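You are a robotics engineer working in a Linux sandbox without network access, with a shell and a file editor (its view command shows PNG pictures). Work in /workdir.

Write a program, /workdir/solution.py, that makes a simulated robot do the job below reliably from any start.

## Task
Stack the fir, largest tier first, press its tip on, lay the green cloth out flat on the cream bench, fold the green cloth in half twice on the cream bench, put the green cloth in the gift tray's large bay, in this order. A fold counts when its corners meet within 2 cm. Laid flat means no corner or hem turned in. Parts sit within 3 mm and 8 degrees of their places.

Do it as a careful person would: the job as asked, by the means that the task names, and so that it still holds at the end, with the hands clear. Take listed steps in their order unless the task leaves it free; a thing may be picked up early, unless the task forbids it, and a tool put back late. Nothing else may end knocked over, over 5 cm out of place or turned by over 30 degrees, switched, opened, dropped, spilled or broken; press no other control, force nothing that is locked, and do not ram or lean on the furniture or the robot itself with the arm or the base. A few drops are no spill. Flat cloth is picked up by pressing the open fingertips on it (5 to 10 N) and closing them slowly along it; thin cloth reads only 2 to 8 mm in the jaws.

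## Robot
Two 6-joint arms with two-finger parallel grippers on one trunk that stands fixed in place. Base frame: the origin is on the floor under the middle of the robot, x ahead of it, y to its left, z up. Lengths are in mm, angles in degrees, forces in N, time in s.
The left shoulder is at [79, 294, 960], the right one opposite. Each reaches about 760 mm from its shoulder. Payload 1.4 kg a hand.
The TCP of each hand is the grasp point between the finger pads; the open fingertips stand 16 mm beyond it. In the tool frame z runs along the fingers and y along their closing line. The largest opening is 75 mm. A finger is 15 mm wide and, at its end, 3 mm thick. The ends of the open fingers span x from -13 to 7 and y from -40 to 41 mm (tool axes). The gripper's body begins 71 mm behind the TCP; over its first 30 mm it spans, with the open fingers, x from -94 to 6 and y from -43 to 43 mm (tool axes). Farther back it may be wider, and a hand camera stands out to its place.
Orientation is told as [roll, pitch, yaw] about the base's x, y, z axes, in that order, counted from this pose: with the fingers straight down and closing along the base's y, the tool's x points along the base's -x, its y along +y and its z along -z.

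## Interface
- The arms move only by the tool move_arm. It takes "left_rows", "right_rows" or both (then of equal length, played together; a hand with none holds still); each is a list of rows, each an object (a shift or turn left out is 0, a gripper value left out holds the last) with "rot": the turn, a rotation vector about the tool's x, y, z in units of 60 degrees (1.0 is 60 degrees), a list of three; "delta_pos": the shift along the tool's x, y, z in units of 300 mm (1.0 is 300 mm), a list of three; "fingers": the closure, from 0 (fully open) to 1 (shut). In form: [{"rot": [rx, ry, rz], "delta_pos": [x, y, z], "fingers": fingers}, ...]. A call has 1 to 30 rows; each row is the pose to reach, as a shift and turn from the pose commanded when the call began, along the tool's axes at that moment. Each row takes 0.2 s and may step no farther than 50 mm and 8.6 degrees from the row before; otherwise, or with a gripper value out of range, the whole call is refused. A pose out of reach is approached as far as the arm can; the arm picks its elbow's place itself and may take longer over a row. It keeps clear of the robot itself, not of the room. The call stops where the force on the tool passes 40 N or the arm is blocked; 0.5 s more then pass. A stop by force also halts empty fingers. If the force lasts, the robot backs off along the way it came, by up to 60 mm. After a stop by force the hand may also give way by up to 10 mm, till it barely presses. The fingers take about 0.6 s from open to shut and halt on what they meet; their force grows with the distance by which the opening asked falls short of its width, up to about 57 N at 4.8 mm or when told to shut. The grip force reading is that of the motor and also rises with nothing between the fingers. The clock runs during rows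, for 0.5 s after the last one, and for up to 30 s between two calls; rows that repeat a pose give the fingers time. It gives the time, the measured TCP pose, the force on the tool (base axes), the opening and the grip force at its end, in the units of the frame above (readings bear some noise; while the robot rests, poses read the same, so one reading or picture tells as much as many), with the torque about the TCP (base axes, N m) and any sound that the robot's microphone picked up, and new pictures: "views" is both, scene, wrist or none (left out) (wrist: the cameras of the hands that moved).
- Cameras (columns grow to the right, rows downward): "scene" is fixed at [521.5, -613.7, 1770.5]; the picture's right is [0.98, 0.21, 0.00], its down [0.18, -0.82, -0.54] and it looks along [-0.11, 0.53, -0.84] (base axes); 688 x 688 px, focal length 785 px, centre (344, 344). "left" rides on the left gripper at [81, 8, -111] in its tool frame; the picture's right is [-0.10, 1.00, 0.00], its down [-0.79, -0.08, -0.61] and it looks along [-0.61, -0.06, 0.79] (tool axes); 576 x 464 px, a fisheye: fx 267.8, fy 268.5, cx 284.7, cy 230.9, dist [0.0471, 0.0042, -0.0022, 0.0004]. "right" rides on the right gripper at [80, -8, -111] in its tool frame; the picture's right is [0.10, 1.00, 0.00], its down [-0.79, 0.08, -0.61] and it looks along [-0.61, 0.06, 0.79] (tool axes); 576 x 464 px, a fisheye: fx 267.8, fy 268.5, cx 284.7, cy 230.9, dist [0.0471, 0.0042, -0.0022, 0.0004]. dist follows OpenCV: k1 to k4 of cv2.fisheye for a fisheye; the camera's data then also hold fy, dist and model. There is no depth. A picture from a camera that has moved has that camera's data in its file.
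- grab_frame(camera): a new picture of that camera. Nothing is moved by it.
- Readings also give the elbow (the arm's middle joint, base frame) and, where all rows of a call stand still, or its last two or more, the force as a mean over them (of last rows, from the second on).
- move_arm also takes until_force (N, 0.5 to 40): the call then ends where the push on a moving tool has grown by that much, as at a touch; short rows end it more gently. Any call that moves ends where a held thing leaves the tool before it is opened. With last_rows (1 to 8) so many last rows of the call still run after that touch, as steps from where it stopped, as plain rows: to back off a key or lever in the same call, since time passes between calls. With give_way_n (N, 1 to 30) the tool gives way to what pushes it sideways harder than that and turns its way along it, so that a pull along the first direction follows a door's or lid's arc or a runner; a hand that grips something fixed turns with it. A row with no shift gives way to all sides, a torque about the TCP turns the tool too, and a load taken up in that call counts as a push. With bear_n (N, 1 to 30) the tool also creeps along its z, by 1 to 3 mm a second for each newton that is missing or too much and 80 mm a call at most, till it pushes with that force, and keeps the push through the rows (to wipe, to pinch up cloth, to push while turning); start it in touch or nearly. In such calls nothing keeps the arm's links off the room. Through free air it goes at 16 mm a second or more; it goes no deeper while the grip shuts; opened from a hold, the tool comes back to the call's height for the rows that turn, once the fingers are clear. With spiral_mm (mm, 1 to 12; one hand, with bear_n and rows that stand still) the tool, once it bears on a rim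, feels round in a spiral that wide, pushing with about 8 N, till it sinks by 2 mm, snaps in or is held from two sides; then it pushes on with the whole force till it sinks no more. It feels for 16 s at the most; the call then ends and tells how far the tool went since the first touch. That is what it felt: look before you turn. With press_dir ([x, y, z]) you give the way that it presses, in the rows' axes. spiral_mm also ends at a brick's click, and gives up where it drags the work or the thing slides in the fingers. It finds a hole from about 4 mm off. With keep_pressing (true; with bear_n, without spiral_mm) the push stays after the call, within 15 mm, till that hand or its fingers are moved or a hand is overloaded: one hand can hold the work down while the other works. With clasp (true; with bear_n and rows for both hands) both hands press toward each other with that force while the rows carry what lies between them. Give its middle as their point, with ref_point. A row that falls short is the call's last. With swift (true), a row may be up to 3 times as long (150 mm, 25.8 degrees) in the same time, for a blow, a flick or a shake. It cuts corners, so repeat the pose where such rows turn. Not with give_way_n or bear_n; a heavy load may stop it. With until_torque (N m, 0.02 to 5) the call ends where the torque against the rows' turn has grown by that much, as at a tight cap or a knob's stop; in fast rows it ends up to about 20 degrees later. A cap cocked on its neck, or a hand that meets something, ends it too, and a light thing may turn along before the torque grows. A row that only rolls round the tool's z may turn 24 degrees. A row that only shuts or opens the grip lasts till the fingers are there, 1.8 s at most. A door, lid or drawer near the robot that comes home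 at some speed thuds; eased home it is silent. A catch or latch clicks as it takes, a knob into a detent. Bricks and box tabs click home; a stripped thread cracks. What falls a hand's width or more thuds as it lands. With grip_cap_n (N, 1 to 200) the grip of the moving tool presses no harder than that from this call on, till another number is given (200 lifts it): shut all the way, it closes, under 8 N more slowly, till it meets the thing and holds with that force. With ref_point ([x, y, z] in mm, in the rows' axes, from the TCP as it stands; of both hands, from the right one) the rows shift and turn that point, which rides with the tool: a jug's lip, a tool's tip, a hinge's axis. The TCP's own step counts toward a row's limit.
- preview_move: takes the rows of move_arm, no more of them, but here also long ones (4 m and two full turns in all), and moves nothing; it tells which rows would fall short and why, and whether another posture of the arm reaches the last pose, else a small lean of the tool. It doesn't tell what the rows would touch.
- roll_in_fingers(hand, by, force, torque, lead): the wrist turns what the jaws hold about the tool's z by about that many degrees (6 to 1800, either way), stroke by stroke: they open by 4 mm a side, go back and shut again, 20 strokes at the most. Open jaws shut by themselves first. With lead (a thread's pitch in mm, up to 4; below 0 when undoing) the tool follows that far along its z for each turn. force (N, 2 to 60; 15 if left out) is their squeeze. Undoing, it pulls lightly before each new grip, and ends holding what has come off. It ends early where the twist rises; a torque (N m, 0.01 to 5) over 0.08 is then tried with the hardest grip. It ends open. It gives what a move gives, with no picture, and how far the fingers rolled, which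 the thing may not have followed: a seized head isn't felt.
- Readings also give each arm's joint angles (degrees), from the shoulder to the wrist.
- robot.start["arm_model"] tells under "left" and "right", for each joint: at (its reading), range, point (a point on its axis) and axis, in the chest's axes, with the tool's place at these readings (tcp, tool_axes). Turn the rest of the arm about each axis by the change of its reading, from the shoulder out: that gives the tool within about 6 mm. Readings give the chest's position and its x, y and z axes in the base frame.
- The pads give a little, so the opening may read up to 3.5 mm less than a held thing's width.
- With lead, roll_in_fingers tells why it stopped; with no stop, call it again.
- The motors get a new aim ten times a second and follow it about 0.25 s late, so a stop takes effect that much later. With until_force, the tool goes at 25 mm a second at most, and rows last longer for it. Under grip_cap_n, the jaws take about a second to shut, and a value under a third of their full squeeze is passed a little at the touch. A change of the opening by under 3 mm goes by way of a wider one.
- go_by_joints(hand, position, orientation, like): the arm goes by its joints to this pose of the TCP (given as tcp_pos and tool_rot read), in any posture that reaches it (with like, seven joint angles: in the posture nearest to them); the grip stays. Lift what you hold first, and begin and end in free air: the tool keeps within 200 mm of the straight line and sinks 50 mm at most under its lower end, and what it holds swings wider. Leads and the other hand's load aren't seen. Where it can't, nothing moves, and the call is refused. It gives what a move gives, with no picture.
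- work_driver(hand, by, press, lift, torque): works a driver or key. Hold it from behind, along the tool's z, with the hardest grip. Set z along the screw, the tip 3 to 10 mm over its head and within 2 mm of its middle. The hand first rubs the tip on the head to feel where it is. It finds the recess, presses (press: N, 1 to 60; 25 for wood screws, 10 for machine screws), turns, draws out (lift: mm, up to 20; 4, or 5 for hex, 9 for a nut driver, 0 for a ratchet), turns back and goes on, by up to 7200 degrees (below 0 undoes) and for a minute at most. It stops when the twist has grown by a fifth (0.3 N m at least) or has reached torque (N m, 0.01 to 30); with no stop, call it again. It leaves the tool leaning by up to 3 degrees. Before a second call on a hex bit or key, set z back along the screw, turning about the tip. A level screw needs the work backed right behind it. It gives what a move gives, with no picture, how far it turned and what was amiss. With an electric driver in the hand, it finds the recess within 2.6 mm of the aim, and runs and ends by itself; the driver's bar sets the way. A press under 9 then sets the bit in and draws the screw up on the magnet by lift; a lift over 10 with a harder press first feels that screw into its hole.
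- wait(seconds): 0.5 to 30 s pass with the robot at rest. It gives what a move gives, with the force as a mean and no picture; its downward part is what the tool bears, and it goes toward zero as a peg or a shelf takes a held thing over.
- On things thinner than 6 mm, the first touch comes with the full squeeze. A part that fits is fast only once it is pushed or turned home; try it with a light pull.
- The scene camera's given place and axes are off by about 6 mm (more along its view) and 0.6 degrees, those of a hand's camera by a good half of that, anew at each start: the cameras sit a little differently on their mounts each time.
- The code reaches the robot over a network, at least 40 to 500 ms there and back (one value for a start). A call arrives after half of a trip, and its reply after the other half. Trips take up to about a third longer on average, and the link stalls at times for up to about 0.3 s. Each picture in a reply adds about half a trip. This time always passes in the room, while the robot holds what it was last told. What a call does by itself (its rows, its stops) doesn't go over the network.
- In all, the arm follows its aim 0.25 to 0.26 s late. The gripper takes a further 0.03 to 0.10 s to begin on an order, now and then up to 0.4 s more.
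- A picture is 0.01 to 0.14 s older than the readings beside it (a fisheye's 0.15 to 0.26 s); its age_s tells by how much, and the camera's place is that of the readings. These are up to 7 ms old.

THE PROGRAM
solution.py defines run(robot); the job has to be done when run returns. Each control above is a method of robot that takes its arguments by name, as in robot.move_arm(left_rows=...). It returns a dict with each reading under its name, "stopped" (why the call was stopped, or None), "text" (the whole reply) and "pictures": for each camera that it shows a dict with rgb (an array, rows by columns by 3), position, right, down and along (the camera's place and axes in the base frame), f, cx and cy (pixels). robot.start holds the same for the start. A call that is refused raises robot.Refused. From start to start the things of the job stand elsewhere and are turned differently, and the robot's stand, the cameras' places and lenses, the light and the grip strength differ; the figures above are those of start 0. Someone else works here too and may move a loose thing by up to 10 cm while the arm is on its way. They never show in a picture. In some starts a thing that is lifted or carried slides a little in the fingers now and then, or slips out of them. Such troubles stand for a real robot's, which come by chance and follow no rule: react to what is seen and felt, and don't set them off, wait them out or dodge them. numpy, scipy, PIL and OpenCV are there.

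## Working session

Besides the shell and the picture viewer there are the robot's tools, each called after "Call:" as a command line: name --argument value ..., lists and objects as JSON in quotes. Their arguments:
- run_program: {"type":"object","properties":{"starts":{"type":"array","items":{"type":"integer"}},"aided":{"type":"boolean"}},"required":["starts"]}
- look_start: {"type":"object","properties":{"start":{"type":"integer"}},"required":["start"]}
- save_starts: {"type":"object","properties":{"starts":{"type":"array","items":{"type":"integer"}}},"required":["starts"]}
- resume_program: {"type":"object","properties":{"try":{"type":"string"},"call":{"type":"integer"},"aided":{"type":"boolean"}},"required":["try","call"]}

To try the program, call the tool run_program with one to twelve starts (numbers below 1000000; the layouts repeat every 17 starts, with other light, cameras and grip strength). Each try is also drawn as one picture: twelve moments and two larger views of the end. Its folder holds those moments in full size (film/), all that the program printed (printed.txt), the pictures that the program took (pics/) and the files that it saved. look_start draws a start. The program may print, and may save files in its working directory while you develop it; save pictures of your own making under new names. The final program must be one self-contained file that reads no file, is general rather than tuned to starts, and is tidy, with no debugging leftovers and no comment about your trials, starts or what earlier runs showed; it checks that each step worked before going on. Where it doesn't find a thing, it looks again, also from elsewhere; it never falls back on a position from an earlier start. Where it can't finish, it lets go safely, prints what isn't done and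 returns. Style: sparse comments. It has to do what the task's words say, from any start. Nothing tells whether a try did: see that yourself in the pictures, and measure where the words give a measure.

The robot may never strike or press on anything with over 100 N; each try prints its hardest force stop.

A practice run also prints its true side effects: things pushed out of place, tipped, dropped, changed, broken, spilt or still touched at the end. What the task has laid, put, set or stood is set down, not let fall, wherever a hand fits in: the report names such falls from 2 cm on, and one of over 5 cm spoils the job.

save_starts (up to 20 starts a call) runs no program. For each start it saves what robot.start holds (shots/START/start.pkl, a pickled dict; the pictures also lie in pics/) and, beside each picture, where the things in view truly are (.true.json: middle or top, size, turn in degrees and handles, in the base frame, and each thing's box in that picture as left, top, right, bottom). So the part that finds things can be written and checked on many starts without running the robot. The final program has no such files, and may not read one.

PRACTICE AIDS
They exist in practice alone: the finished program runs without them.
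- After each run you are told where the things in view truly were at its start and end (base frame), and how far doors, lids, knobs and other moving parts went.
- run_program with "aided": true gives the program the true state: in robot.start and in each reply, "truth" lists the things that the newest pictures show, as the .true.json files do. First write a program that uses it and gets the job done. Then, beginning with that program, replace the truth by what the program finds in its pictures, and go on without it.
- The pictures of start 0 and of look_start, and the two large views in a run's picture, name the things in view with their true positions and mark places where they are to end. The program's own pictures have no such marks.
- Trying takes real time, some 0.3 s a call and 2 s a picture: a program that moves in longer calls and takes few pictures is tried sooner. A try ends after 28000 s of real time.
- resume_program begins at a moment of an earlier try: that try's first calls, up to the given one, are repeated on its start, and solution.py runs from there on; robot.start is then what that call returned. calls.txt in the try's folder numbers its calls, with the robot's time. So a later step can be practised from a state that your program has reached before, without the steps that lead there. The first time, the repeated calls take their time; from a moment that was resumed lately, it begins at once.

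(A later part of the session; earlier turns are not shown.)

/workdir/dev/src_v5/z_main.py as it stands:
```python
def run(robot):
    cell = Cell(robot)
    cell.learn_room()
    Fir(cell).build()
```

```bash
cd /workdir; cat src/h_cloth.py | head -420
```

```text
# --------------------------------------------------------------- the cloth

NEAREST = 214.0  # the least x at which the fingers clear the robot's platform
BITE_OFF_EDGE = 8.0
CREASE_BITE = 18.0
CREASE_SLANT = 12.0  # with more, the hand's camera would brush the fir


class Cloth:
    """Flattens the cloth, folds it twice and lays it into the tray."""

    def __init__(self, cell):
        self.cell = cell
        self.size, self.height = CLOTH_SIZE, 1.0
        self.sheet = None

    def note(self, view, expected):
        """Take the cloth's shape from a view. Returns the share of its outline that is hidden, or None."""
        outline = find_outline(view, self.cell.bench, BENCH_Z + self.height)
        if outline is None:
            return None
        hidden = view.sample(view.blind, at(outline + 5 * outward_normals(outline), BENCH_Z + self.height))
        self.sheet = Sheet(outline, ~hidden & self.cell.on_bench(outline, 3 + self.height), self.size, expected)
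        seen(self, view)  #dev
        return hidden.mean()

    def look(self, expected=None):
        cell = self.cell
        for _ in range(3):
            points = cell.bench_points() if expected is None else at(
                place(expected, grid(-self.size / 2 - 45, self.size / 2 + 60, 30).reshape(-1, 2)), BENCH_Z)
            hidden = self.note(cell.overlook(points), expected)
            if hidden == 0 or hidden and expected is not None and norm(self.sheet.frame[:2] - expected[:2]) < 40:
                return
            expected = None if hidden is None else self.sheet.frame
        if hidden is None:
            raise Failed('the cloth was not found')

    def inspect(self, expected):
        """Look straight down at the cloth with the left hand."""
        cell, hand = self.cell, self.cell.left
        R = attitude(bearing(expected[:2] - SHOULDER['left'][:2]), -15)
        p = at(expected, BENCH_Z + 260) - R @ [60, 0, -127]
        cell.travel(hand, *tilted_way(hand, [(p, R)] * 5)[-1], 75, views='wrist')
        view = cell.glance(hand)
        view.blind = view.blind | view.gripper
        hidden = self.note(view, expected)
        say('inspect', hidden)  #dev
        if hidden is None or hidden > 0.3:
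            self.look(expected)

    def has_room(self, frame, size, margin):
        """Whether a flat sheet would lie on the bench, clear of the tray."""
        hems = place(frame, sides(box(size), 40, 0)[0])
        return (self.cell.on_bench(hems, margin).all()
                and (np.abs(local(self.cell.tray, hems)) - TRAY_SIZE / 2).max(1).min() > margin + 18)

    def places(self, ideal, middle, size):
        """A few frames near an ideal one from which a sheet, its middle so far along, has room."""
        shifts = np.array([[x, y, yaw] for x in range(-40, 101, 10) for y in range(-120, 201, 20) for yaw in (-12, 0, 12)], float)
        found = []
        for frame in ideal + shifts[np.argsort(norm(shifts * [1, 0.5, 3]))]:
            if all(norm((frame - other) * [1, 0.6, 2.5]) > 28 for other in found) and self.has_room(ahead(frame, middle), size, 20):
                found.append(frame)
        return found[:10]

    def flatten(self):
        self.look()
        for _ in range(4):
            if self.sheet.flaps[0].depth < 14:
                return
            step('d')  #dev
            self.drape(self.sheet.flaps[0])
        if self.sheet.flaps[0].depth > 25: raise Failed('the cloth does not lie flat')

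    def drape(self, flap):
        """Let the side with a flap hang over the near edge, held by two fingers, and draw it up again."""
        cell = self.cell
        edge = cell.bench[0] - BENCH_SIZE[0] / 2
        yaw = wrap(bearing(-flap.normal))
        yaw -= np.clip(yaw, -12, 12)
        for attempt, offset in enumerate((0, 0, -30, 30, 0, -60)):
            frame, size, corners = self.sheet.facing(yaw)
            spots, yaw = self.sheet.spots(24, 5), frame[2]
            pins = spots[cdist(corners[1:3], spots).argmin(1)]
            hold = np.array([*pins.mean(0), yaw + wrap(bearing(pins[1] - pins[0]) - 90 - yaw)])
            front, side = local(frame, hold)
            spread = np.clip(size[1] + 2 - norm(corners[2] - corners[1]), 0, 16) * unit(pins - hold[:2]) / 2
            ways = None
            for y in (125, 150, 100, 175, 70) if abs(hold[2]) < 20 + 3 * attempt else ():
                frames = stages(hold, np.array([max(edge + 22, NEAREST), y + side, 0.0]),
                                np.array([max(edge + 20, 255) + size[0] / 2 + front, y + side, hold[2] - yaw]))
                ways = finger_ways(cell, carried(pins, frames) + np.linspace(0, spread, len(frames), axis=1))
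                say('drape', hold, y, spread[0], bool(ways))  #dev
                if ways:
                    break
            if not ways:
                yaw += self.shift(hold, np.array([edge - local(hold, self.sheet.outline)[:, 0].min() + 5, 125 + offset + side, 0.0]))
            elif self.tow(ways, frames, 9):
                return
        raise Failed('the hands cannot take hold of the cloth')

    def shift(self, frame, goal):
        """Slide the cloth under a finger or two, so that a frame on it comes nearer to a goal. Returns the turn made."""
        cell, sheet = self.cell, self.sheet
        mass, ring = sheet.spots(0, 30), sheet.outline - 28 * outward_normals(sheet.outline)
        spots = sheet.spots(22, 8)
        spots = spots[np.unique(cdist(np.vstack([sheet.corners, ring[::35]]), spots).argmin(1))]
        start = np.array([*mass.mean(0), frame[2]])
        end = np.array([*place(goal, local(frame, start)), goal[2]])
        most = np.clip(end[2] - start[2], -95, 95)
        for count, share, swing in ((2, most / (end[2] - start[2] + 1e-9) if abs(most) > 10 else 1, most), (2, 1, most / 2), (1, 1, 0)):
            frames = stages(start, start + [*share * (end - start)[:2], swing])
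            tracks = [track for track in carried(spots, frames) if cell.on_bench(track, 15).all() and track[:, 0].min() > NEAREST]
            moved = carried(mass, frames)
            options = sorted((option for option in itertools.combinations(tracks, count) if count == 1 or norm(option[0][0] - option[1][0]) > 130),
                             key=lambda option: strain(moved, option))
            for option in options[:40]:
                ways = finger_ways(cell, option)
                if ways:
                    say('shift', frames[0], frames[-1], [local(sheet.frame, t[0]) for t in option], 'strain', round(strain(moved, option)), round(strain(moved, options[0])))  #dev
                    return swing * self.tow(ways, frames, 6)
        raise Failed('the cloth is out of reach')

    def tow(self, ways, frames, force):
        """Move the cloth through some frames under the shut fingers, and look at it. Tells whether it was there."""
        cell, expected = self.cell, self.sheet.frame
        there = self.approach({hand: (*way[0], 0) for hand, way in ways.items()})
        if there:
            aims = cell.press({hand: way[0] for hand, way in ways.items()}, force)
            offsets = {hand: aims[hand][0] - way[0][0] for hand, way in ways.items()}
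            for k in range(0, len(frames) - 1, 3):
                legs = {hand: way[k:k + 4] for hand, way in ways.items()}
                self.proceed({hand: [hand.pushing(p + offsets[hand], R, force, unit(p - q)) for (q, _), (p, R) in zip(leg, leg[1:])]
                              for hand, leg in legs.items()}, step=15, rest=2)
                lags = {hand: leg[-1][0] - hand.pose[0] for hand, leg in legs.items()}
                say('   lags', list(lags.values()))  #dev
                for hand, lag in lags.items():
                    lack = 0.35 * (force - hand.force[2]) + 0.3 * (lag[2] + offsets[hand][2])
                    offsets[hand] += at(0.7 * (lag - np.mean(list(lags.values()), 0) * (len(lags) - 1)), -np.clip(lack, -2, 3))
            self.leave(list(ways))
            expected = np.array([*place(frames[-1], local(frames[0], expected)), expected[2] + frames[-1][2] - frames[0][2]])
        self.look(expected)
        return there

    def fold_hanging(self):
        """Lift the cloth by the line of the crease, so that the halves hang together, and lay it on its side."""
        for _ in range(5):
            frame, (length, width), corners = self.sheet.facing(0)
            folded, ends = np.array([length / 2, width]), corners.reshape(2, 2, 2).mean(1)
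            trail = bearing(ends[1] - ends[0]) - 90
            grips = [Stroke([[*spot, 1, trail]], 50, PINCH_STANCES) for spot in along(*ends, 999, 22)]
            goals = self.places(np.array([360, frame[1], 0]), length / 4 - 10, folded)
            lift = Lift(grips, trail, goals, length / 2 - 15, tilt=30, release=16, draw=30)
            if not lift.plan(self.cell):
                self.shift(frame, self.places(np.array([420, 0, 0]), 0, [length, width])[0])
            elif self.pinch(lift.cast):
                self.carry(lift)
                self.size, self.height = folded, 3.0
                self.look(ahead(lift.goal, length / 4 - 10))
                self.size = self.sheet.size = self.sheet.measured
                return
            else:
                self.look(self.sheet.frame)
        raise Failed('the hands cannot take hold of the cloth')

    def off_edge(self, point):
        """How far a point is beyond the bench's left edge."""
        return local(self.cell.bench, point)[1] - BENCH_SIZE[1] / 2

    def edge_grip(self, spot, yaw):
        """Position, slope and slant for the left hand where a line from a spot crosses the left edge, or None."""
        cell = self.cell
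        p = at(spot + (self.off_edge(spot) - BITE_OFF_EDGE) * heading(yaw), BENCH_Z + 1)
        for slope, slant in itertools.product((20, 26, 32), (45, 52, 38)):
            R = bite(-90, slope, slant)
            balls = hand_balls(p, R, 60)
            if (all(slack('left', *cell.left.as_read(q, R)) > 3 and cell.clearance(cell.left, q, R, 60, alone=True) > 3
                    for q in (p, p + 30 * UP, at(p - 55 * R[:, 2], p[2])))
                    and block_gap(balls[norm(balls[:, :3] - p) > 45], (cell.bench, BENCH_SIZE, 0, BENCH_Z)) > 2):
                return p, slope, slant
        return None

    def push_out(self, finger, goal):
        """Slide and turn the cloth under one finger, from one frame to another."""
        frames = stages(finger, (finger + 3 * goal) / 4, goal)
        ways = finger_ways(self.cell, [frames[:, :2]], frames[:, 2] - finger[2])
        say('push', finger, goal, bool(ways))  #dev
        if not ways:
            raise Failed('the cloth is out of reach')
        return self.tow(ways, frames, 5)

    def clamp(self, hand, tip, R):
        """Bring the upper finger down on the lower one, which stays at a point. Tells whether flat layers are held."""
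        self.proceed({hand: [jaw_pose(tip, R, gap) for gap in np.linspace(hand.gap, 0, int(hand.gap / 5) + 1)[1:]]}, rest=3)
        say('PINCH', [hand.width]); wrist(self.cell, hand, 'in')  #dev
        return 1.5 < hand.width < 6

    def nip(self, p, R):
        """Scoop up what hangs over the edge with the left hand's lower finger, and clamp it."""
        cell, hand = self.cell, self.cell.left

        def way(*places):
            return [jaw_pose(p - at(out * unit(R[:2, 2]), -rise), R, 60) for out, rise in places]

        cell.travel(hand, *way((45, 40))[0], views='wrist')
        view = cell.glance(hand)
        stash(cell, 'edge', view)  #dev
        if not self.sheet.shows_in(view):
            return False
        cell.follow({hand: way((62, 0), (55, -33), (3, -33))}, step=14, rest=1)
        cell.follow({hand: way((4, -20), (10, -9), (10, 1), (0, 1))}, step=7, rest=1)
        wrist(cell, hand, 'in')  #dev
        if self.clamp(hand, p + 2 * UP, R):
            return True
        cell.follow({hand: way((0, 1), (3, -33), (55, -33), (55, 50))}, step=7)
        return False

    def take_end(self):
        """Slide the strip's left end out over the bench's edge and take both its layers."""
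        overhang = VAR['over']
        for _ in range(8):
            frame, (length, _), corners = self.sheet.facing(-90)
            spot = corners[2] + length * unit(corners[3] - corners[2]) - VAR['reach'] * perp(heading(frame[2]))
            grip, short = self.edge_grip(spot, frame[2]), overhang - self.off_edge(spot)
            say('edge', spot, frame, length, round(short), grip)  #dev
            if abs(frame[2] + 90) > 10 or not grip:
                self.shift(frame, np.array([440, min(frame[1], 150), -90]))
            elif abs(short) > 6:
                finger = ahead(frame, max(overhang, overhang - short) + 22 - length / 2)
                self.push_out(finger, finger + [0, short + 3 * np.sign(short), 0])
            elif self.nip(grip[0], bite(-90, *grip[1:])):
                return *grip, local(frame, grip[0]) - local(frame, spot) - [0, VAR['reach']]
            else:
                self.look(self.sheet.frame)
        raise Failed('the cloth cannot be taken at the edge')

    def fold_over(self):
        """Take the strip's left end and lay it on its right end."""
        hand = self.cell.left
        p, slope, slant, (inward, aside) = self.take_end()
        frame, size, corners = self.sheet.facing(-90)
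        yaw = frame[2]
        q = at(place([*corners[2], yaw], [-inward - VAR['less'], aside]), p[2])
        forward, span = unit(q - p), norm(q - p)
        say('grip', inward, aside, q)  #dev
        knots = [(p + 0.13 * span * forward + 0.15 * span * UP, slope + 20), ((p + q) / 2 + VAR['arc'] * span * UP, VAR['mid'])]
        knots += [(q + a * forward + b * UP, angle) for a, b, angle in VAR['land']]
        way = [(spot, bite(yaw, angle, slant - 90 - yaw)) for spot, angle in knots]
        self.proceed({hand: way}, step=10, rest=2)
        q, R = way[-1]
        wrist(self.cell, hand, 'down')  #dev
        self.let_go(hand, [(q + a * forward + b * UP, R) for a, b in VAR['draw']], VAR['open'])
        self.size, self.height = size * [0.5, 1] - [5, 0], 9.0
        self.inspect(ahead([*corners[1:3].mean(0), yaw], -self.size[0] / 2))

    def let_go(self, hand, way, gap):
        """Open the jaws a little and draw them out from under the cloth."""
        self.proceed({hand: [(*pose, gap) for pose in tilted_way(hand, way)]}, step=10)

    def swing_round(self, frame, goals):
        """Draw the packet round to one of some goals under a finger, set where the bench's friction does not twist it."""
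        mass, spots = self.sheet.spots(0, 15), self.sheet.spots(26, 8)
        crushing = np.maximum(45 - self.size[0] / 2 - local(frame, spots)[:, 0], 0)
        options = []
        for goal in goals:
            frames = arc(frame, goal)
            drag = unit(carried(mass, frames[:2])[:, 1] - mass)
            torque = np.abs(dot(mass - spots[:, None], perp(drag)).mean(1))
            cost = torque + crushing - 0.2 * (spots - mass.mean(0)) @ unit(drag.mean(0)) + 0.1 * norm(goal - goals.mean(0))
            options.append((cost.min(), spots[cost.argmin()], frames))
        for cost, spot, frames in sorted(options, key=lambda option: option[0]):
            ways = finger_ways(self.cell, [carried(spot, frames)], frames[:, 2] - frame[2])
            if ways:
                say('swing', frame, frames[-1], local(frame, spot), round(cost), [h.side for h in ways])  #dev
                return (frames[-1, 2] - frame[2]) * self.tow(ways, frames, 5)
        raise Failed('the cloth is out of reach')

    @staticmethod
    def crease_way(nose, depth=CREASE_BITE):
        return [jaw_pose(at(ahead(nose, s), BENCH_Z + 3), bite(nose[2], 30, CREASE_SLANT, 90), 45) for s in (-22, depth)]

    def take_crease(self, nose, depth):
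        """Slide the right hand's lower finger under the bulge of the second crease, and clamp it."""
        cell, hand = self.cell, self.cell.right
        first, last = self.crease_way(nose, depth)
        if not self.approach({hand: first}):
            return False
        offset = (cell.press({hand: first[:2]}, 2)[hand][0] - first[0]) * UP
        cell.glide(hand, last[0] + offset - UP, last[1], step=5, rest=2)
        wrist(cell, hand, 'in')  #dev
        if self.clamp(hand, at(ahead(nose, depth), BENCH_Z + 5) + offset, last[1]):
            return True
        cell.follow({hand: [last, first, (first[0] + HOVER * UP, first[1])]}, step=7)
        return False

    def haul(self, nose, bay):
        """Draw the packet low over the rim, so that it never hangs, and let go of it on the bay's floor."""
        hand = self.cell.right
        start, aside = local(bay, hand.pose[0])
        rim, end = BAY_SIZE / 2, CREASE_BITE - self.size[0] / 2 - 5
        way = []
        for s in np.linspace(start, end, 21)[1:]:
            share = np.interp(s, [rim, start], [0, 1])
            z = np.interp(s, [end, end + 40, rim - 50, rim + 30, start - 30, start], [19, 39, 52, 52, 22, 5])
            way.append((at(place(bay, [s, share ** 2 * (aside + 12) - 12]), BENCH_Z + z),
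                        bite(bay[2] + share * (nose[2] - bay[2]), np.interp(s, [end, end + 60, start - 80, start], [66, 60, 60, 30]), CREASE_SLANT, 90)))
        way = tilted_way(hand, way)
        self.proceed({hand: way}, step=12, rest=2)
        self.let_go(hand, [(at(ahead(bay, end - back), BENCH_Z + z), way[-1][1]) for back, z in ((0, 22), (13, 39), (25, 63), (30, 100))], 24)

    def pack(self):
        """Turn the packet's second crease toward the tray, take it there and draw it into the large bay."""
        cell = self.cell
        bay, yaw, depth = np.array([*place(cell.tray, BAY_CENTRE), cell.tray[2] + 90]), -90.0, CREASE_BITE
        for _ in range(9):
            frame, _, corners = self.sheet.facing(yaw)
            nose, yaw = np.array([*corners[[0, 3]].mean(0), frame[2]]), frame[2]
            distance, aside = local(bay, nose)
            say('nose', nose, distance, aside)  #dev
            if not (abs(yaw - bay[2]) < 20 and distance > 190 and abs(aside) < 70
                    and all(cell.right.reaches(*pose[:2]) and cell.clearance(cell.right, *pose, alone=True) > 8 for pose in self.crease_way(nose))):
                halfway = abs(yaw - bay[2]) > 110
                spots = place(bay, grid([350, -50], [451, 31], 20).reshape(-1, 2) + [60 * halfway, 0])
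                yaw += self.swing_round(frame, at(spots, bay[2] + halfway * (yaw - bay[2]) / 2))
            elif self.take_crease(nose, depth):
                self.haul(nose, bay)
                self.height += TRAY_FLOOR_Z - BENCH_Z
                self.look(bay)
                return
            else:
                depth += 8
                self.look(self.sheet.frame)
        raise Failed('the hands cannot take hold of the folded cloth')

    def approach(self, poses):
        """Bring the hands over some poses (position, rotation, gap). Tells whether they see the cloth where it was."""
        cell = self.cell
        cell.make_way(cell.other(next(iter(poses))))
        for hand, (p, R, gap) in poses.items():
            cell.warm_up(hand)
            if not cell.travel(hand, p + HOVER * UP, R, gap, views='wrist'):
                return False
            view = cell.glance(hand)
            stash(cell, 'hover', view, outline=self.sheet.outline, gripper=np.packbits(view.gripper))  #dev
            if not self.sheet.shows_in(view):
                return False
        return True

    def leave(self, hands):
        self.cell.follow({hand: tilted_way(hand, [(at(hand.pose[0], BENCH_Z + z), hand.pose[1]) for z in (5, 20, 35, 50)])[1:]
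                          for hand in hands}, step=16)

    def pinch(self, strokes):
        """Gather a ridge of cloth in each hand."""
        if not self.approach({stroke.hand: (*stroke.pose(0), stroke.gap) for stroke in strokes}):
            return False
        empty = strokes
        for force in (7, 9, 11):
            self.gather({stroke.hand: stroke.pose(0) for stroke in empty}, force)
            say('PINCH', [stroke.hand.width for stroke in strokes])  #dev
            empty = [stroke for stroke in empty if stroke.hand.width < HELD_WIDTH]
            if not empty:
                for stroke in strokes: wrist(self.cell, stroke.hand, 'pinch')  #dev
                return True
            self.cell.follow({stroke.hand: [stroke.pose(0, 15), stroke.pose(0, 30), (*stroke.pose(0, 30), stroke.gap)] for stroke in empty}, rest=1)
        self.cell.drive({stroke.hand: [(*stroke.hand.aim, stroke.gap)] * 2 for stroke in strokes})
        self.leave([stroke.hand for stroke in strokes])
        return False

    def gather(self, poses, force):
        """Shut the jaws slowly while they bear on the cloth."""
        self.proceed({hand: [(*hand.pushing(*pose, force), gap) for gap in np.linspace(hand.gap, 0, 9)[1:]]
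                      for hand, pose in self.cell.press(poses, force).items()}, rest=1)

    def proceed(self, ways, **options):
        """Follow some ways, going on after a stop."""
        for _ in range(4):
            if self.cell.follow(ways, **options):
                return
            done = np.argmin(np.sum([[norm(p - hand.pose[0]) + sum(abs(g - hand.width) for g in gap) for p, _, *gap in way]
                                     for hand, way in ways.items()], 0))
            ways = {hand: way[min(done + 1, len(way) - 1):] for hand, way in ways.items()}

    def carry(self, lift):
        up, down, away = lift.legs
        self.proceed(up, step=24, rest=2)
        snap(self, 'hang')  #dev
        self.proceed(down, step=16, rest=1)
        ends = {hand: way[-1] for hand, way in down.items()}
        self.proceed({hand: [(p + (2 + lift.release / 2 * abs(R[2, 1])) * UP, R, lift.release)] for hand, (p, R) in ends.items()}, rest=2)
        self.proceed(away, step=10)
```

```bash
cd /workdir; cat src/d_cell.py src/z_main.py
```

```text
# ------------------------------------------------------- moving and looking

class Cell:
    """The robot and what it knows of the bench."""

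    def __init__(self, robot):
        self.robot = robot
        self.left, self.right = Hand('left', robot.start), Hand('right', robot.start)
        self.hands = self.left, self.right
        self.camera = View(robot.start['pictures']['scene'])
        self.bench = self.tray = self.post = None
        self.parts = {}
        self.heard = ''

    def other(self, hand):
        return self.right if hand is self.left else self.left

    def drive(self, tracks, **options):
        """Play rows of (position, rotation, gap), given as read. Tells whether they ran to the end."""
        views = options.pop('views', None)
        # A picture is older than its readings, so the arms rest before it.
        count = max(len(track) for track in tracks.values()) + 2 * bool(views)
        for first in range(0, count, 30):
            rows = {}
            for hand, track in tracks.items():
                p0, R0 = hand.aim
                track = (track + track[-1:] * count)[first:min(first + 30, count)]
                rows[hand.side + '_rows'] = [
                    {'delta_pos': (R0.T @ (p + R @ TCP - p0 - R0 @ TCP) / 300).tolist(),
                     'rot': (turn_of(R0.T @ R) / 60).tolist(),
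                     'fingers': float(np.clip(1 - gap / 75, 0, 1))} for p, R, gap in track]
                hand.aim, hand.gap = track[-1][:2], track[-1][2]
            if views and first + 30 >= count:
                options['views'] = views
            self.reply = self.robot.move_arm(**rows, **options)
            self.heard += self.reply.get('heard', '')
            cut = bool(self.reply['stopped']) or 'out of reach' in self.reply['text']
            for hand in self.hands:
                hand.read(self.reply)
                if hand in tracks and cut:
                    hand.aim, hand.adrift = hand.reading, True
            for hand in tracks: trace(self, hand, count, options)  #dev
            if cut:
                return False
        return True

    def follow(self, ways, step=30.0, swing=7.0, rest=0, **options):
        """Move hands together through true poses (position, rotation[, gap]) on straight lines."""
        knots = {}
        for hand, way in ways.items():
            knots[hand] = [(*hand.aim, hand.gap)]
            for p, R, *gap in way:
                knots[hand].append((*hand.as_read(p, R), gap[0] if gap else knots[hand][-1][2]))
        tracks = {hand: [] for hand in ways}
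        for legs in zip(*(zip(k, k[1:]) for k in knots.values())):
            rows = max(max(norm(b[0] - a[0]) / step, norm(turn_of(a[1].T @ b[1])) / swing) for a, b in legs)
            for track, (a, b) in zip(tracks.values(), legs):
                for t in np.linspace(0, 1, max(1, int(np.ceil(rows - 0.1))) + 1)[1:]:
                    track.append((a[0] + t * (b[0] - a[0]), a[1] @ turn(t * turn_of(a[1].T @ b[1])),
                                  a[2] + t * (b[2] - a[2])))
        return self.drive({hand: track + track[-1:] * rest for hand, track in tracks.items()}, **options)

    def glide(self, hand, *pose, **options):
        return self.follow({hand: [pose]}, **options)

    def grip(self, hand, gap, **options):
        return self.drive({hand: [(*hand.aim, gap)] * 2}, **options)

    def clearance(self, hand, p, R, gap, without=None, alone=False):
        """The room that an arm has at a pose, the bench's top aside."""
        links, balls = link_balls(hand.side, p, R), hand_balls(p, R, gap)
        if hand.load:
            balls = np.vstack([balls, [[*at(p[:2] + hand.load * heading(a), p[2]), 2] for a in range(0, 360, 45)]])
        # The robot guards its own body by the pose that it reads.
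        read = np.column_stack([p - hand.bias[:3] + (balls[:, :3] - p) @ turn(hand.bias[3:]), balls[:, 3]])
        gaps = [block_gap(balls, PLATFORM) - 5, block_gap(read, PLATFORM) - 12, ball_gap(balls, links[:8])]
        balls = np.vstack([balls, links[4:]])
        if not alone:
            gaps.append(ball_gap(balls, arm_balls(self.other(hand).side, *self.other(hand).reading, 75)))
        if self.bench is not None:
            gaps.append(BENCH_SIZE[0] / 2 - (local(self.bench, balls)[:, 0] + balls[:, 3]).max())
            gaps.append(tray_gap(balls, self.tray))
        pillars = [(centre, part.radius, BENCH_Z + part.height) for part, centre in self.parts.items()]
        if self.post is not None:
            pillars += [(self.post, *size) for size in FIR_ENVELOPE]
        return min(gaps + [pillar_gap(balls, *pillar) for pillar in pillars if pillar[0] is not without])

    def route(self, hand, p, R, gap):
        """Read poses on a way by the joints, arching as high and wide as it must."""
        start, goal = solve_arm(hand.side, *hand.aim), solve_arm(hand.side, *hand.as_read(p, R))
        t, rng = np.linspace(0, 1, 61)[:, None], np.random.default_rng(0)
        ramp = np.clip(np.minimum(t, 1 - t) * 4, 0, 1)
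        rise = np.array([0, -1, 0, 1, 0, 0])
        detours = [(arch * rise, arch * rise) for arch in (0, 6, 12, 20, 30, 42)]
        detours += list(rng.uniform(5, 35, (70, 2, 1)) * rise + rng.normal(0, [12, 5, 18, 8, 15, 20], (70, 2, 6)))
        best = None
        for rank, (first, last) in enumerate(detours):
            s = np.clip((t - 0.17) / 0.66, 0, 1) if rank else t
            qs = start + s * (goal - start) + ramp * (first + s * (last - first))
            qs[1:-1] = np.clip(qs[1:-1], *(JOINT_RANGE + [-2, 2]).T)
            poses = [pose_arm(hand.side, q)[2] for q in qs]
            room = np.array([min(self.clearance(hand, *pose, max(gap, hand.width)),
                                 (hand_balls(*pose, 75) @ [0, 0, 1, -1]).min() - BENCH_Z - 15) for pose in poses[::2]])
            ends = np.minimum(np.where(t[::2, 0] < 0.5, room[0], room[-1]) - 3, 25)
            lack = min((room - ends - ramp[::2, 0] * (25 - ends)).min(), 0)
            if best is None or lack > best[0] + 1:
                best = lack, poses
            if best[0] >= -1 - 0.05 * rank:
                break
        if best[0] < -2: say('   route lack', round(best[0], 1))  #dev
        return best[1]

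    def travel(self, hand, p, R, gap=None, step=42.0, again=True, **options):
        """Go through free air to a true pose."""
        gap = hand.gap if gap is None else gap
        if hand.adrift:
            self.restate_aim(hand)
        poses = [hand.aim] + self.route(hand, p, R, gap)[1:]
        joints = np.abs(np.diff([solve_arm(hand.side, *pose) for pose in poses], axis=0)).max(1)
        cost = np.cumsum([0] + [max(norm(b[0] - a[0]) / step, norm(turn_of(a[1].T @ b[1])) / 8, q / 10, 1e-6)
                                for a, b, q in zip(poses, poses[1:], joints)])
        track = []
        for mark in np.interp(np.linspace(0, cost[-1], int(cost[-1]) + 2)[1:], cost, np.arange(len(cost))):
            i = min(int(mark), len(poses) - 2)
            (pa, Ra), (pb, Rb), t = poses[i], poses[i + 1], mark - i
            track.append((pa + t * (pb - pa), Ra @ turn(t * turn_of(Ra.T @ Rb)), gap))
        return (self.drive({hand: track + track[-1:]}, **options)
                or again and not hand.load and self.travel(hand, p, R, gap, step / 2, False, **options))

    def restate_aim(self, hand):
        """Rows count from the last commanded pose, which is known only roughly after a move was cut short."""
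        q = np.clip(solve_arm(hand.side, *hand.aim), *JOINT_RANGE.T)
        p, R = pose_arm(hand.side, q)[2]
        try:
            self.reply = self.robot.go_by_joints(
                hand=hand.side, position=(p + R @ TCP).tolist(),
                orientation=Rotation.from_matrix(R @ DOWN).as_euler('xyz', degrees=True).tolist())
        except self.robot.Refused:
            say('   RESTATE refused')  #dev
            return
        hand.read(self.reply)
        hand.adrift = bool(self.reply['stopped'])
        hand.aim = hand.reading if hand.adrift else (p, R)
        say('   RESTATE'); trace(self, hand, 0, {})  #dev

    def hide_robot(self, view, hands):
        """Mark what the platform and these arms cover in a view."""
        view = view.posed(view.t, view.R)
        shape = view.blind.shape
        rays = view.rays(grid([1.5, 1.5], shape, 4)[..., ::-1])
        hidden = screened(view.t, view.t + rays, np.vstack([hand.balls for hand in hands]))
        frame, size, low, high = PLATFORM
        ends = [(at(frame[:2] + k * (size / 2 + 6), z) - view.t) / (rays + 1e-9) for k, z in ((-1, low), (1, high))]
        hidden |= np.maximum(np.minimum(*ends).max(-1), 0) < np.maximum(*ends).min(-1)
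        view.blind = view.blind | (cv2.resize(np.uint8(hidden), shape[::-1], interpolation=cv2.INTER_NEAREST) > 0)
        return view

    def picture(self, camera):
        """The picture that came with the last move, else a new one."""
        picture = self.reply['pictures'].pop(camera, None)
        return picture or self.robot.grab_frame(camera=camera)['pictures'][camera]

    def glance(self, hand):
        """The hand's view, placed by the edges of bench and tray; view.hand is the hand's true pose."""
        view, (p, R) = hand.eye(self.picture(hand.side)), hand.reading
        twist, cov = hand.error(p, R)
        view.blind = self.hide_robot(view.moved(twist, p), [self.other(hand)]).blind
        points, inward = room_edges(self.bench, self.tray, local(self.tray, view.t))
        blind = view.blind | view.gripper | (cv2.dilate(np.uint8(view.green > 0.15), np.ones((7, 7))) > 0)

        def draw(x):
            trial = view.moved(twist + x, p)
            return trial.project(points), trial.normals(points, inward)

        for doubt in (0, 1):
            cov = cov + doubt * np.diag(np.square([10, 10, 10, 1.5, 1.5, 1.5]))
            x, info, matched = fit_edges(view.grey, blind, draw, cov, 25, noise=1.5)
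            shown = (~pick(blind, draw(x)[0])).sum()
            found = matched.sum() >= max(15 + 25 * doubt, (0.55 + 0.2 * doubt) * shown)
            if found:
                break
        say('   glance' + '?' * doubt, hand.side, matched.sum(), '/', shown, 'twist', twist, 'x', x, 'sd', np.sqrt(np.diag(cov))[:3], np.sqrt(np.diag(np.linalg.inv(np.linalg.inv(cov) + info)))[:3])  #dev
        if not found:
            x = np.zeros(6)
        else:
            own = np.linalg.inv(info + 1e-4 * np.eye(6))
            hand.learn(twist + x + own @ np.linalg.solve(cov, x), own, afresh=doubt)
        view = view.moved(twist + x, p)
        view.hand = p + (twist + x)[:3], turn((twist + x)[3:]) @ R
        return view

    def stand_aside(self, hand, points):
        """Take an arm out of the scene camera's view of some points."""
        def hidden(balls):
            return screened(self.camera.t, points, balls).mean()

        outward, here = np.sign(SHOULDER[hand.side][1]), hand.pose[0]
        options = []
        for swing in (-25, 0, 25, 50, 75):
            for radius, z, lean in ((215, 985.0, 8), (300, 985.0, 8), (330, 1150.0, 40)):
                p = at(SHOULDER[hand.side][:2] + radius * heading(outward * swing), z)
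                R = attitude(outward * swing, lean)
                options.append((hidden(arm_balls(hand.side, p, R, 75)) + 1e-6 * norm(p - here) - 1e-5 * min(swing, 0), p, R))
        least, p, R = min(options, key=lambda option: option[0])
        if hidden(hand.balls) > least:
            self.travel(hand, p, R)

    def make_way(self, hand):
        """Draw an arm back over its own side."""
        outward = np.sign(SHOULDER[hand.side][1])
        p = hand.pose[0]
        if outward * p[1] < 270 or p[2] < 950:
            self.travel(hand, at(SHOULDER[hand.side][:2] + 215 * heading(outward * 25), 985.0), attitude(outward * 25, 8))

    def overlook(self, points):
        """The scene camera's view, with the arms clear of some points."""
        for hand in self.hands:
            self.stand_aside(hand, points)
        self.reply = {'pictures': {}}
        view = View(self.picture('scene')).posed(self.camera.t, self.camera.R)
        return self.hide_robot(view, self.hands)

    def bench_points(self):
        return at(place(self.bench, grid(-BENCH_SIZE / 2 + 20, BENCH_SIZE / 2, 45).reshape(-1, 2)), BENCH_Z)

    def on_bench(self, points, margin=0.0):
        return (np.abs(local(self.bench, points)) < BENCH_SIZE / 2 - margin).all(-1)

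    def learn_room(self):
        """Find bench and tray, then let both hands find themselves over them."""
        for far in (800, 500, 650):
            room = find_room(self.overlook(at(grid([200, -500], [far, 500], 50).reshape(-1, 2), BENCH_Z)))
            if room:
                break
        else:
            raise Failed('the bench and the tray were not found')
        self.camera, self.bench, self.tray = room
        say('room', self.bench, self.tray)  #dev

    def warm_up(self, hand):
        """First fixes of a hand's true pose, from high above."""
        outward = np.sign(SHOULDER[hand.side][1])
        for x, y, z, yaw in ((410, 200, 980, 0), (380, 140, 900, -35), (410, 260, 940, 25), (370, 120, 980, -20)):
            if len(hand.fixes) >= 2:
                return
            self.make_way(self.other(hand))
            self.travel(hand, np.array([x, outward * y, z + 30.0 * (outward < 0)]), attitude(outward * yaw, 14), 75, views='wrist')
            self.glance(hand)
        if not hand.fixes:
            raise Failed(f'the {hand.side} camera does not see the bench')

    def press(self, poses, force):
        """Lower hands onto what lies at their poses and bear on it. Returns the poses that do so."""
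        self.follow({hand: [(p + 7 * UP, R)] for hand, (p, R) in poses.items()}, step=14, rest=2)
        free = {hand: 0.6 * hand.force[2] for hand in poses}
        aims = {hand: (p + (p - hand.pose[0]) * [0.6, 0.6, 0], R) for hand, (p, R) in poses.items()}
        for _ in range(6):
            self.follow({hand: [hand.pushing(*aims[hand], force)] for hand in poses}, step=5, rest=2)
            lack = {hand: 0.4 * (aims[hand][0][2] - hand.pose[0][2]) + 0.35 * (force + free[hand] - hand.force[2])
                    for hand in poses}
            if all(abs(depth) < 0.5 + 0.06 * force for depth in lack.values()):
                break
            aims = {hand: (p - lack[hand] * UP, R) for hand, (p, R) in aims.items()}
        return aims


def withdraw(cell):
    """Set down whatever the hands hold and take them clear of the bench."""
    for hand in cell.hands:
        try:
            p, R = hand.pose
            if hand.gap < 1 and hand.width > HELD_WIDTH:
                cell.glide(hand, at(p, BENCH_Z + 6), R, step=10, until_force=15)
                cell.grip(hand, min(hand.width + 20, 75))
            hand.load = 0.0
            cell.make_way(hand)
        except cell.robot.Refused as refusal:
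            print(f'The {hand.side} hand could not withdraw: {refusal}')


def run(robot):
    cell = Cell(robot)
    cloth = Cloth(cell)
    steps = [('find the bench', cell.learn_room), ('stack the fir and press its tip on', Fir(cell).build),
             ('lay the cloth flat', cloth.flatten), ('fold it once', cloth.fold_hanging),
             ('fold it again', cloth.fold_over), ('put it in the large bay', cloth.pack)]
    try:
        while steps:
            step(' pgfcbr'[len(steps)])  #dev
            steps[0][1]()
            steps.pop(0)
    except (Failed, robot.Refused) as reason:
        print(f'Stopped, since {reason}. Not done: {", ".join(name for name, _ in steps)}.')
    withdraw(cell)
```

```bash
cd /workdir; cat src/e_fir.py
```

```text
# ----------------------------------------------------------------- the fir

class Part:
    """A turned piece, as rings of (radius, height)."""

    def __init__(self, name, *rings):
        self.name, self.radius, self.height = name, rings[0][0], rings[-1][1]
        circle = heading(np.arange(0, 360, 5))
        self.points = np.vstack([at(radius * circle, z) for radius, z in rings])

    def outline(self, view, base, R=np.eye(3), swell=0.0):
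        scale = 1 + swell / self.radius
        pixels = view.project(base + (self.points * [scale, scale, 1]) @ R.T)
        normals = heading(np.arange(0, 360, 10))
        return pixels[(pixels @ normals.T).argmax(0)], normals


TIERS = [Part(name + ' tier', (radius, 0.0), (radius, 6.7), (radius - 9, 17.0)) for name, radius in
         (('largest', 29.0), ('large', 25.7), ('middle', 22.5), ('small', 19.2), ('smallest', 16.0))]
TIP = Part('tip', (13.0, 0.0), (13.0, 10.0), (1.0, 31.0))
FOOT = Part('foot', (42.0, 0.0), (42.0, 14.0))
POST_RADIUS = 4.0
POST_TOP_Z = TRAY_FLOOR_Z + 128
FIRST_SEAT_Z = TRAY_FLOOR_Z + 35
FIR_ENVELOPE = ((30, FIRST_SEAT_Z + 30), (23, FIRST_SEAT_Z + 62), (16, FIRST_SEAT_Z + 118))


def fit_part(view, part, centre, spread=3.0):
    """Where a part stands on the bench, how much wider it looks than it is, and how well it fits."""
    def draw(x):
        return part.outline(view, at(centre + x[:2], BENCH_Z), swell=x[2])

    x, _, matched = fit_edges(view.red, view.blind, draw, np.diag([spread ** 2, spread ** 2, 4.0]), 12, noise=0.5)
    return centre + x[:2], x[2], matched.mean()


def green_spots(view):
    """Middle and radius of each small round green thing, taken to stand on the bench."""
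    spots, green = [], cv2.GaussianBlur(view.green, (0, 0), 1.0)
    # The higher levels part neighbours that touch in the picture; the cloth's squares are too pale for them.
    for level, core in ((0.06, 0.17), (0.14, 0.35), (0.3, 0.37)):
        for contour in cv2.findContours(np.uint8(green > level), cv2.RETR_EXTERNAL, cv2.CHAIN_APPROX_NONE)[0]:
            if len(contour) < 16 or cv2.contourArea(contour) < 30:
                continue
            points = view.cast(contour[:, 0], BENCH_Z + 4)
            away = unit(points.mean(0) - view.t[:2])
            depth, across = points @ away, points @ perp(away)
            radius = np.ptp(across) / 2
            centre = (depth.min() + radius) * away + (across.min() + radius) * perp(away)
            if not 9 < radius < 38 or np.ptp(depth) > 130 or any(norm(centre - spot) < 15 for spot, _ in spots):
                continue
            fits = [(part, *fit_part(view, part, centre)) for part in TIERS + [TIP] if -9.1 < part.radius - radius < 5]
            part, centre, swell, quality = max(fits, key=lambda fit: fit[3] - 0.1 * abs(fit[2]))
            inside = cv2.fillPoly(np.zeros(green.shape, np.uint8), [contour], 1) > 0
            if quality > 0.6 and np.percentile(green[inside], 85) > core and view.blind[inside].mean() < 0.3:
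                spots.append((centre, part.radius + swell + 0.4))
    return spots


def find_foot(view, tray):
    """The middle of the dark red disc in the tray, or None."""
    cells = place(tray, grid(-TRAY_SIZE / 2, TRAY_SIZE / 2, 2.0))
    redness = np.float32(view.sample(view.green, at(cells, TRAY_FLOOR_Z + FOOT.height)))
    redness = np.float32(redness < np.median(redness) - 0.07)
    disc = np.float32(cv2.getStructuringElement(cv2.MORPH_ELLIPSE, (41, 41)))
    cover = cv2.filter2D(redness, -1, disc / disc.sum(), borderType=cv2.BORDER_CONSTANT)
    if cover.max() < 0.3:
        return None
    centre = cells[np.unravel_index(cover.argmax(), cover.shape)]
    x = fit_edges(view.grey, view.blind, lambda x: FOOT.outline(view, at(centre + x, TRAY_FLOOR_Z)), 9 * np.eye(2), 20)[0]
    return centre + x


def find_post_top(view, guess):
    """The middle of the post's pale end in a hand's view, or None."""
    cells = guess + grid([-16, -16], [16, 16], 0.5)
    plan = np.log(np.maximum(view.sample(view.red, at(cells, POST_TOP_Z)), 0) + 30)
    circle = heading(np.arange(0, 360, 15))
    index = grid([0, 0], plan.shape, 1)[..., None, ::-1]
    drop = pick(plan, index + circle * 2 * (POST_RADIUS - 1.2)) - pick(plan, index + circle * 2 * (POST_RADIUS + 1.2))
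    score = np.clip(drop, -0.3, 0.3).mean(-1)
    centre = cells[np.unravel_index(score.argmax(), score.shape)]

    def draw(x):
        rim = at(centre + x[:2] + (POST_RADIUS + x[2]) * circle, POST_TOP_Z)
        return view.project(rim), view.normals(rim, -circle)

    x, _, matched = fit_edges(view.red, view.blind, draw, np.diag([0.5, 0.5, 0.04]), 15, noise=0.5)
    say('   post top', centre + x[:2], 'from', guess, round(score.max(), 2), matched.mean(), round(x[2], 2))  #dev
    return centre + x[:2] if score.max() > 0.15 and matched.mean() > 0.7 else None


class Fir:
    """Stacks the tiers on the post and presses the tip on."""

    # Leaning back, the gripper's body passes beside the post and the camera looks down it.
    THREADING_LEANS = (-21, -17, -25)
    FETCHING_LEANS = (0, 15, 28, 36, 42, 46, 49)
    SIGHT_OFFSET = 1.3  # a held part lies this much nearer to the camera's side than its outline shows

    def __init__(self, cell):
        self.cell = cell
        self.loose = TIERS + [TIP]

    def build(self):
        cell = self.cell
        self.survey(cell.camera)
        seat = FIRST_SEAT_Z
        for part in TIERS + [TIP]:
            for _ in range(8):
                felt = self.mount(part, seat)
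                if felt and self.seen_seated(seat):
                    break
                self.survey()
                if part not in cell.parts and (felt or self.seen_seated(seat)):
                    break
            else:
                raise Failed(f'the {part.name} is not on the fir')
            self.loose.remove(part)
            seat += part.height
        if 'snap' not in cell.heard:
            raise Failed('the tip did not snap onto the post')

    def survey(self, view=None):
        """Find the foot and the loose parts; a hand looks for what the scene camera misses."""
        cell = self.cell
        view = view or cell.overlook(cell.bench_points())
        cell.parts = {}
        self.note_foot(view)
        self.note_parts(view, self.loose)
        cell.warm_up(cell.right)
        for hand, x, y, lean in ((cell.right, 400, -80, 22), (cell.right, 300, -200, 0), (cell.right, 420, -330, 25),
                                 (cell.left, 380, 60, 15), (cell.left, 380, 280, 15)):
            missing = [part for part in self.loose if part not in cell.parts]
            if not missing and cell.post is not None:
                break
            cell.warm_up(hand)
            cell.make_way(cell.other(hand))
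            p = np.array([x, cell.bench[1] + y, 940.0])
            cell.travel(hand, p, attitude(bearing(p - SHOULDER[hand.side]), lean), 75, views='wrist')
            view = cell.glance(hand)
            self.note_foot(view)
            self.note_parts(view, missing)
        say('survey', cell.post, {p.name: c for p, c in cell.parts.items()})  #dev

    def note_foot(self, view):
        if self.cell.post is None:
            self.cell.post = find_foot(view, self.cell.tray)

    def note_parts(self, view, parts, near=None):
        """Tell some parts in a view by their size. Returns those seen."""
        cell = self.cell
        taken = [centre for part, centre in cell.parts.items() if part not in parts]
        spots = [(centre, radius) for centre, radius in green_spots(view)
                 if cell.on_bench(centre, -10) and (near is None or norm(centre - near) < 130)
                 and all(norm(centre - other) > 25 for other in taken) and not self.behind_post(view, centre)]
        say('   spots', [(np.round(c, 1).tolist(), round(float(r), 1)) for c, r in spots])  #dev
        if not spots:
            return []
        misfit = np.array([[abs(part.radius - radius) / (3 if norm(cell.parts.get(part, 0) - centre) < 15 else 1)
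                            for centre, radius in spots] for part in parts])
        seen = {parts[i]: spots[j][0] for i, j in zip(*linear_sum_assignment(np.minimum(misfit, 3) ** 2))
                if misfit[i, j] < (2.5 if near is None else 1.2)}
        cell.parts = {part: centre for part, centre in cell.parts.items()
                      if all(norm(centre - other) > 15 for other in seen.values())} | seen
        return list(seen)

    def behind_post(self, view, centre):
        if self.cell.post is None:
            return False
        stack = np.array([[*self.cell.post, FIRST_SEAT_Z + 17 * k, 8] for k in range(7 - len(self.loose))])
        return screened(view.t, at(centre, BENCH_Z + 8), stack)

    @staticmethod
    def hold_pose(centre, z, R):
        """The pose at which the fingertips' lowest corner is level with a part's base, on its diameter."""
        return at(centre, z) - lowest_corner(R) * [0.3, 0.3, 1], R

    def best_attitude(self, hand, part, centre, leans, heights, prefer=None):
        """The merit and rotation of the roomiest way to hold a part at some heights over a place."""
        cell, best = self.cell, (-np.inf, None)
        radial = bearing(centre - SHOULDER[hand.side][:2])
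        for rank, lean in enumerate(leans):
            for twist in range(-110, 111, 10):
                R = attitude(radial + twist, lean)
                poses = [self.hold_pose(centre, z, R) for z in heights]
                spare = min(slack(hand.side, *pose) for pose in poses)
                if spare < -8:
                    continue
                room = min(cell.clearance(hand, *pose, self.opening(part), centre, alone=True) for pose in poses)
                merit = min(room, 16) + 0.4 * min(spare, 12) - 1.5 * rank - 0.03 * abs(twist - (prefer or 0))
                if room > 3 and merit > best[0] and all(hand.reaches(*pose) for pose in poses):
                    best = merit, R
        return best

    @staticmethod
    def opening(part):
        return min(75.0, 2 * part.radius + 20)

    def mount(self, part, seat):
        cell, hand = self.cell, self.cell.right
        if part not in cell.parts or cell.post is None:
            return False
        heights = (BENCH_Z, BENCH_Z + 45, BENCH_Z + 80)
        R = self.best_attitude(hand, part, cell.parts[part], self.THREADING_LEANS, heights, 50)[1]
        if R is None:
            if not self.fetch(part):
                return False
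            R = self.best_attitude(hand, part, cell.parts[part], self.THREADING_LEANS, heights, 50)[1]
        held = R is not None and self.pick_up(hand, part, R)
        return held and self.thread(hand, part, held, seat)

    def fetch(self, part):
        """Bring a part that lies awkwardly to a free place where the right hand can take it."""
        cell = self.cell
        heights = (BENCH_Z, BENCH_Z + 45)
        ways = [(*self.best_attitude(hand, part, cell.parts[part], self.FETCHING_LEANS + self.THREADING_LEANS, heights), hand)
                for hand in cell.hands]
        _, R, hand = max(ways, key=lambda way: way[0] + 3 * (way[2] is cell.right))
        if R is None:
            raise Failed(f'the {part.name} is out of reach')
        cell.warm_up(hand)
        spot, there = self.free_place(hand, part, np.degrees(np.arcsin(-R[2, 0])), cell.parts[part])
        say('fetch', part.name, hand.side, spot)  #dev
        return self.pick_up(hand, part, R) and self.put_down(hand, part, spot, there)

    def free_place(self, hand, part, lean, near):
        """A roomy place beside the tray, and the rotation with which the hand sets a part there."""
        cell, heights = self.cell, (BENCH_Z, BENCH_Z + 45)
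        others = [centre for other, centre in cell.parts.items() if other is not part]
        places = []
        for spot in place(cell.tray, grid([-100, TRAY_SIZE[1] / 2 + 45], [260, TRAY_SIZE[1] / 2 + 200], 20).reshape(-1, 2)):
            room = min([norm(spot - centre) for centre in others] + [110])
            if room > 66 and norm(spot - SHOULDER['right'][:2]) < 545:
                places.append((room - 0.1 * norm(spot - near), spot))
        for _, spot in sorted(places, key=lambda entry: -entry[0]):
            R = self.best_attitude(hand, part, spot, [lean], heights)[1]
            if R is not None and self.best_attitude(cell.right, part, spot, self.THREADING_LEANS[:1], heights, 50)[0] > 16:
                return spot, R
        raise Failed(f'there is no free place for the {part.name}')

    def holds(self, hand, part):
        return -5 < hand.width - 2 * part.radius < 2

    def put_down(self, hand, part, spot, R):
        cell = self.cell
        cell.travel(hand, *self.hold_pose(spot, BENCH_Z + 42, R), step=30)
        kept = self.holds(hand, part)
        if kept:
            cell.press({hand: self.hold_pose(spot, BENCH_Z, R)}, 2.0)
            cell.grip(hand, self.opening(part))
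            cell.glide(hand, *self.hold_pose(spot, BENCH_Z + 45, R), step=20)
            cell.parts[part] = spot
        hand.load = 0.0
        return kept

    def pick_up(self, hand, part, R):
        """Take a part by its rim. Returns its base and axes in the hand's frame, or None."""
        cell = self.cell
        cell.make_way(cell.other(hand))
        planned = cell.parts[part]
        say('pick', part.name, hand.side, planned, Rotation.from_matrix(R @ DOWN).as_euler('xyz', degrees=True))  #dev
        cell.travel(hand, *self.hold_pose(planned, BENCH_Z + 45 + max(0, -70 * R[2, 0]), R), 75, views='wrist')
        if part not in self.note_parts(cell.glance(hand), self.loose, planned) or norm(cell.parts[part] - planned) > 12:
            return None
        centre = cell.parts[part]
        if cell.clearance(hand, *self.hold_pose(centre, BENCH_Z, R), self.opening(part), centre) < 0:
            return None
        del cell.parts[part]
        cell.glide(hand, *self.hold_pose(centre, BENCH_Z + 36, R), self.opening(part))
        cell.press({hand: self.hold_pose(centre, BENCH_Z, R)}, 2.0)
        cell.drive({hand: [(*hand.aim, gap) for gap in (2 * part.radius + 3, 0, 0)]})
        p, grasp = hand.pose
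        if self.holds(hand, part):
            cell.glide(hand, *self.hold_pose(centre, BENCH_Z + 45, R), step=15)
        if not self.holds(hand, part):
            cell.grip(hand, self.opening(part))
            cell.glide(hand, *self.hold_pose(centre, BENCH_Z + 45, R), step=20)
            return None
        hand.load = part.radius
        return (at(centre, BENCH_Z) - at(p, self.hold_pose(centre, BENCH_Z, R)[0][2])) @ grasp * [1, 0, 1], grasp.T

    def see_held(self, view, part, held):
        """The held part's base in the hand's frame as the hand's view shows it, or None."""
        (p, R), (base, axes) = view.hand, held

        def draw(x):
            return part.outline(view, p + R @ base + at(x, 0.0), R @ axes, x[2])

        x, _, matched = fit_edges(view.red, view.blind, draw, np.diag([6.0, 6.0, 0.3]), 12, noise=0.5)
        say('   held', base, x, round(matched.mean(), 2))  #dev
        return base + at(x[:2] + self.SIGHT_OFFSET * unit(R[:2, 0]), 0.0) @ R if matched.mean() > 0.5 else None

    def sight(self, hand, part, held, R):
        """Look at the post's end and the held part in one picture. Returns the part's base, or None."""
        cell = self.cell
        for aside in (48, 60, 40):
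            spot = cell.post - aside * unit(R[:2, 0])
            cell.travel(hand, at(spot, POST_TOP_Z + 14) - R @ held[0], R, step=30, views='wrist')
            if not self.holds(hand, part):
                return None
            view = cell.glance(hand)
            base, top = self.see_held(view, part, held), find_post_top(view, cell.post)
            stash(cell, 'sight', view, post=cell.post, top=top, held=held, base=base, part=part.name)  #dev
            if top is None:
                foot = find_foot(view, cell.tray)
                cell.post = cell.post if foot is None else foot
            else:
                cell.post = top
                if base is not None:
                    return base
        return None

    def thread(self, hand, part, held, seat):
        """Slide a held part down the post and let go of it on its seat."""
        cell = self.cell
        lean = np.degrees(np.arcsin(-held[1][0, 2]))
        R = self.best_attitude(hand, part, cell.post, [lean], (seat, POST_TOP_Z + 15), 50)[1]
        if R is None:
            raise Failed('the post is out of reach')
        R = turn(np.degrees(np.cross(R @ held[1][:, 2], UP))) @ R

        def over(z):
            return at(cell.post, z) - R @ base, R

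        def height():
            p, now = hand.pose
            return (p + now @ base)[2]

        for attempt in range(5):
            base = self.sight(hand, part, held, R)
            if base is None:
                break
            cell.follow({hand: [over(POST_TOP_Z + 12), over(POST_TOP_Z + 6)]}, step=14, rest=2, views='wrist')
            cell.glance(hand)
            nudge = 1.5 * heading(120 * attempt) * (attempt > 1)
            for _ in range(5):
                off = cell.post + nudge - (hand.pose[0] + hand.pose[1] @ base)[:2]
                say('   off', off)  #dev
                if norm(off) < 0.6:
                    break
                cell.drive({hand: [(hand.aim[0] + at(0.8 * off, 0.0), hand.aim[1], 0)]})
            drop = height() - POST_TOP_Z + 6
            cell.drive({hand: [(hand.aim[0] - k * drop * UP, hand.aim[1], 0) for k in (0.25, 0.5, 0.75, 1, 1, 1)]})
            if self.press_home(hand, over(seat), height) if part is TIP else self.slide_down(hand, part, over, height, seat):
                cell.glide(hand, *over(height()))
                cell.grip(hand, self.opening(part))
                hand.load = 0.0
                cell.glide(hand, *over(POST_TOP_Z + 35), step=25)
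                return True
            cell.glide(hand, *over(POST_TOP_Z + 14), step=10)
        if self.holds(hand, part):
            self.put_down(hand, part, *self.free_place(hand, part, lean, cell.post))
        hand.load = 0.0
        return False

    def slide_down(self, hand, part, over, height, seat):
        for z in (POST_TOP_Z - 12, seat - 1.5, seat - 6):
            self.cell.glide(hand, *over(z), step=10, rest=2)
            if not self.holds(hand, part) or height() > POST_TOP_Z - 7:
                return False
            if height() < seat + 4:
                break
        return height() < seat + 8

    def press_home(self, hand, pose, height):
        """Push the tip down till it snaps. Once it is low on the post it is never lifted, as the fir would come along."""
        cell = self.cell
        for force in (5, 10, 15, 20):
            cell.glide(hand, *hand.pushing(*pose, force), step=3, rest=2)
            if force >= 15 if 'snap' in cell.heard else force >= 10 and height() > POST_TOP_Z - 4.5:
                break
        return 'snap' in cell.heard or height() < POST_TOP_Z - 8

    def seen_seated(self, seat):
        """Whether the scene camera sees the post covered just over a seat."""
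        cell = self.cell
        across = perp(unit(cell.post - cell.camera.t[:2]))
        points = at(along(cell.post - 6 * across, cell.post + 6 * across, 1), seat + 3)
        view = cell.overlook(points)
        say('   seated', view.sample(view.green, points).min())  #dev
        return view.sample(view.green, points).min() > 0.06
```

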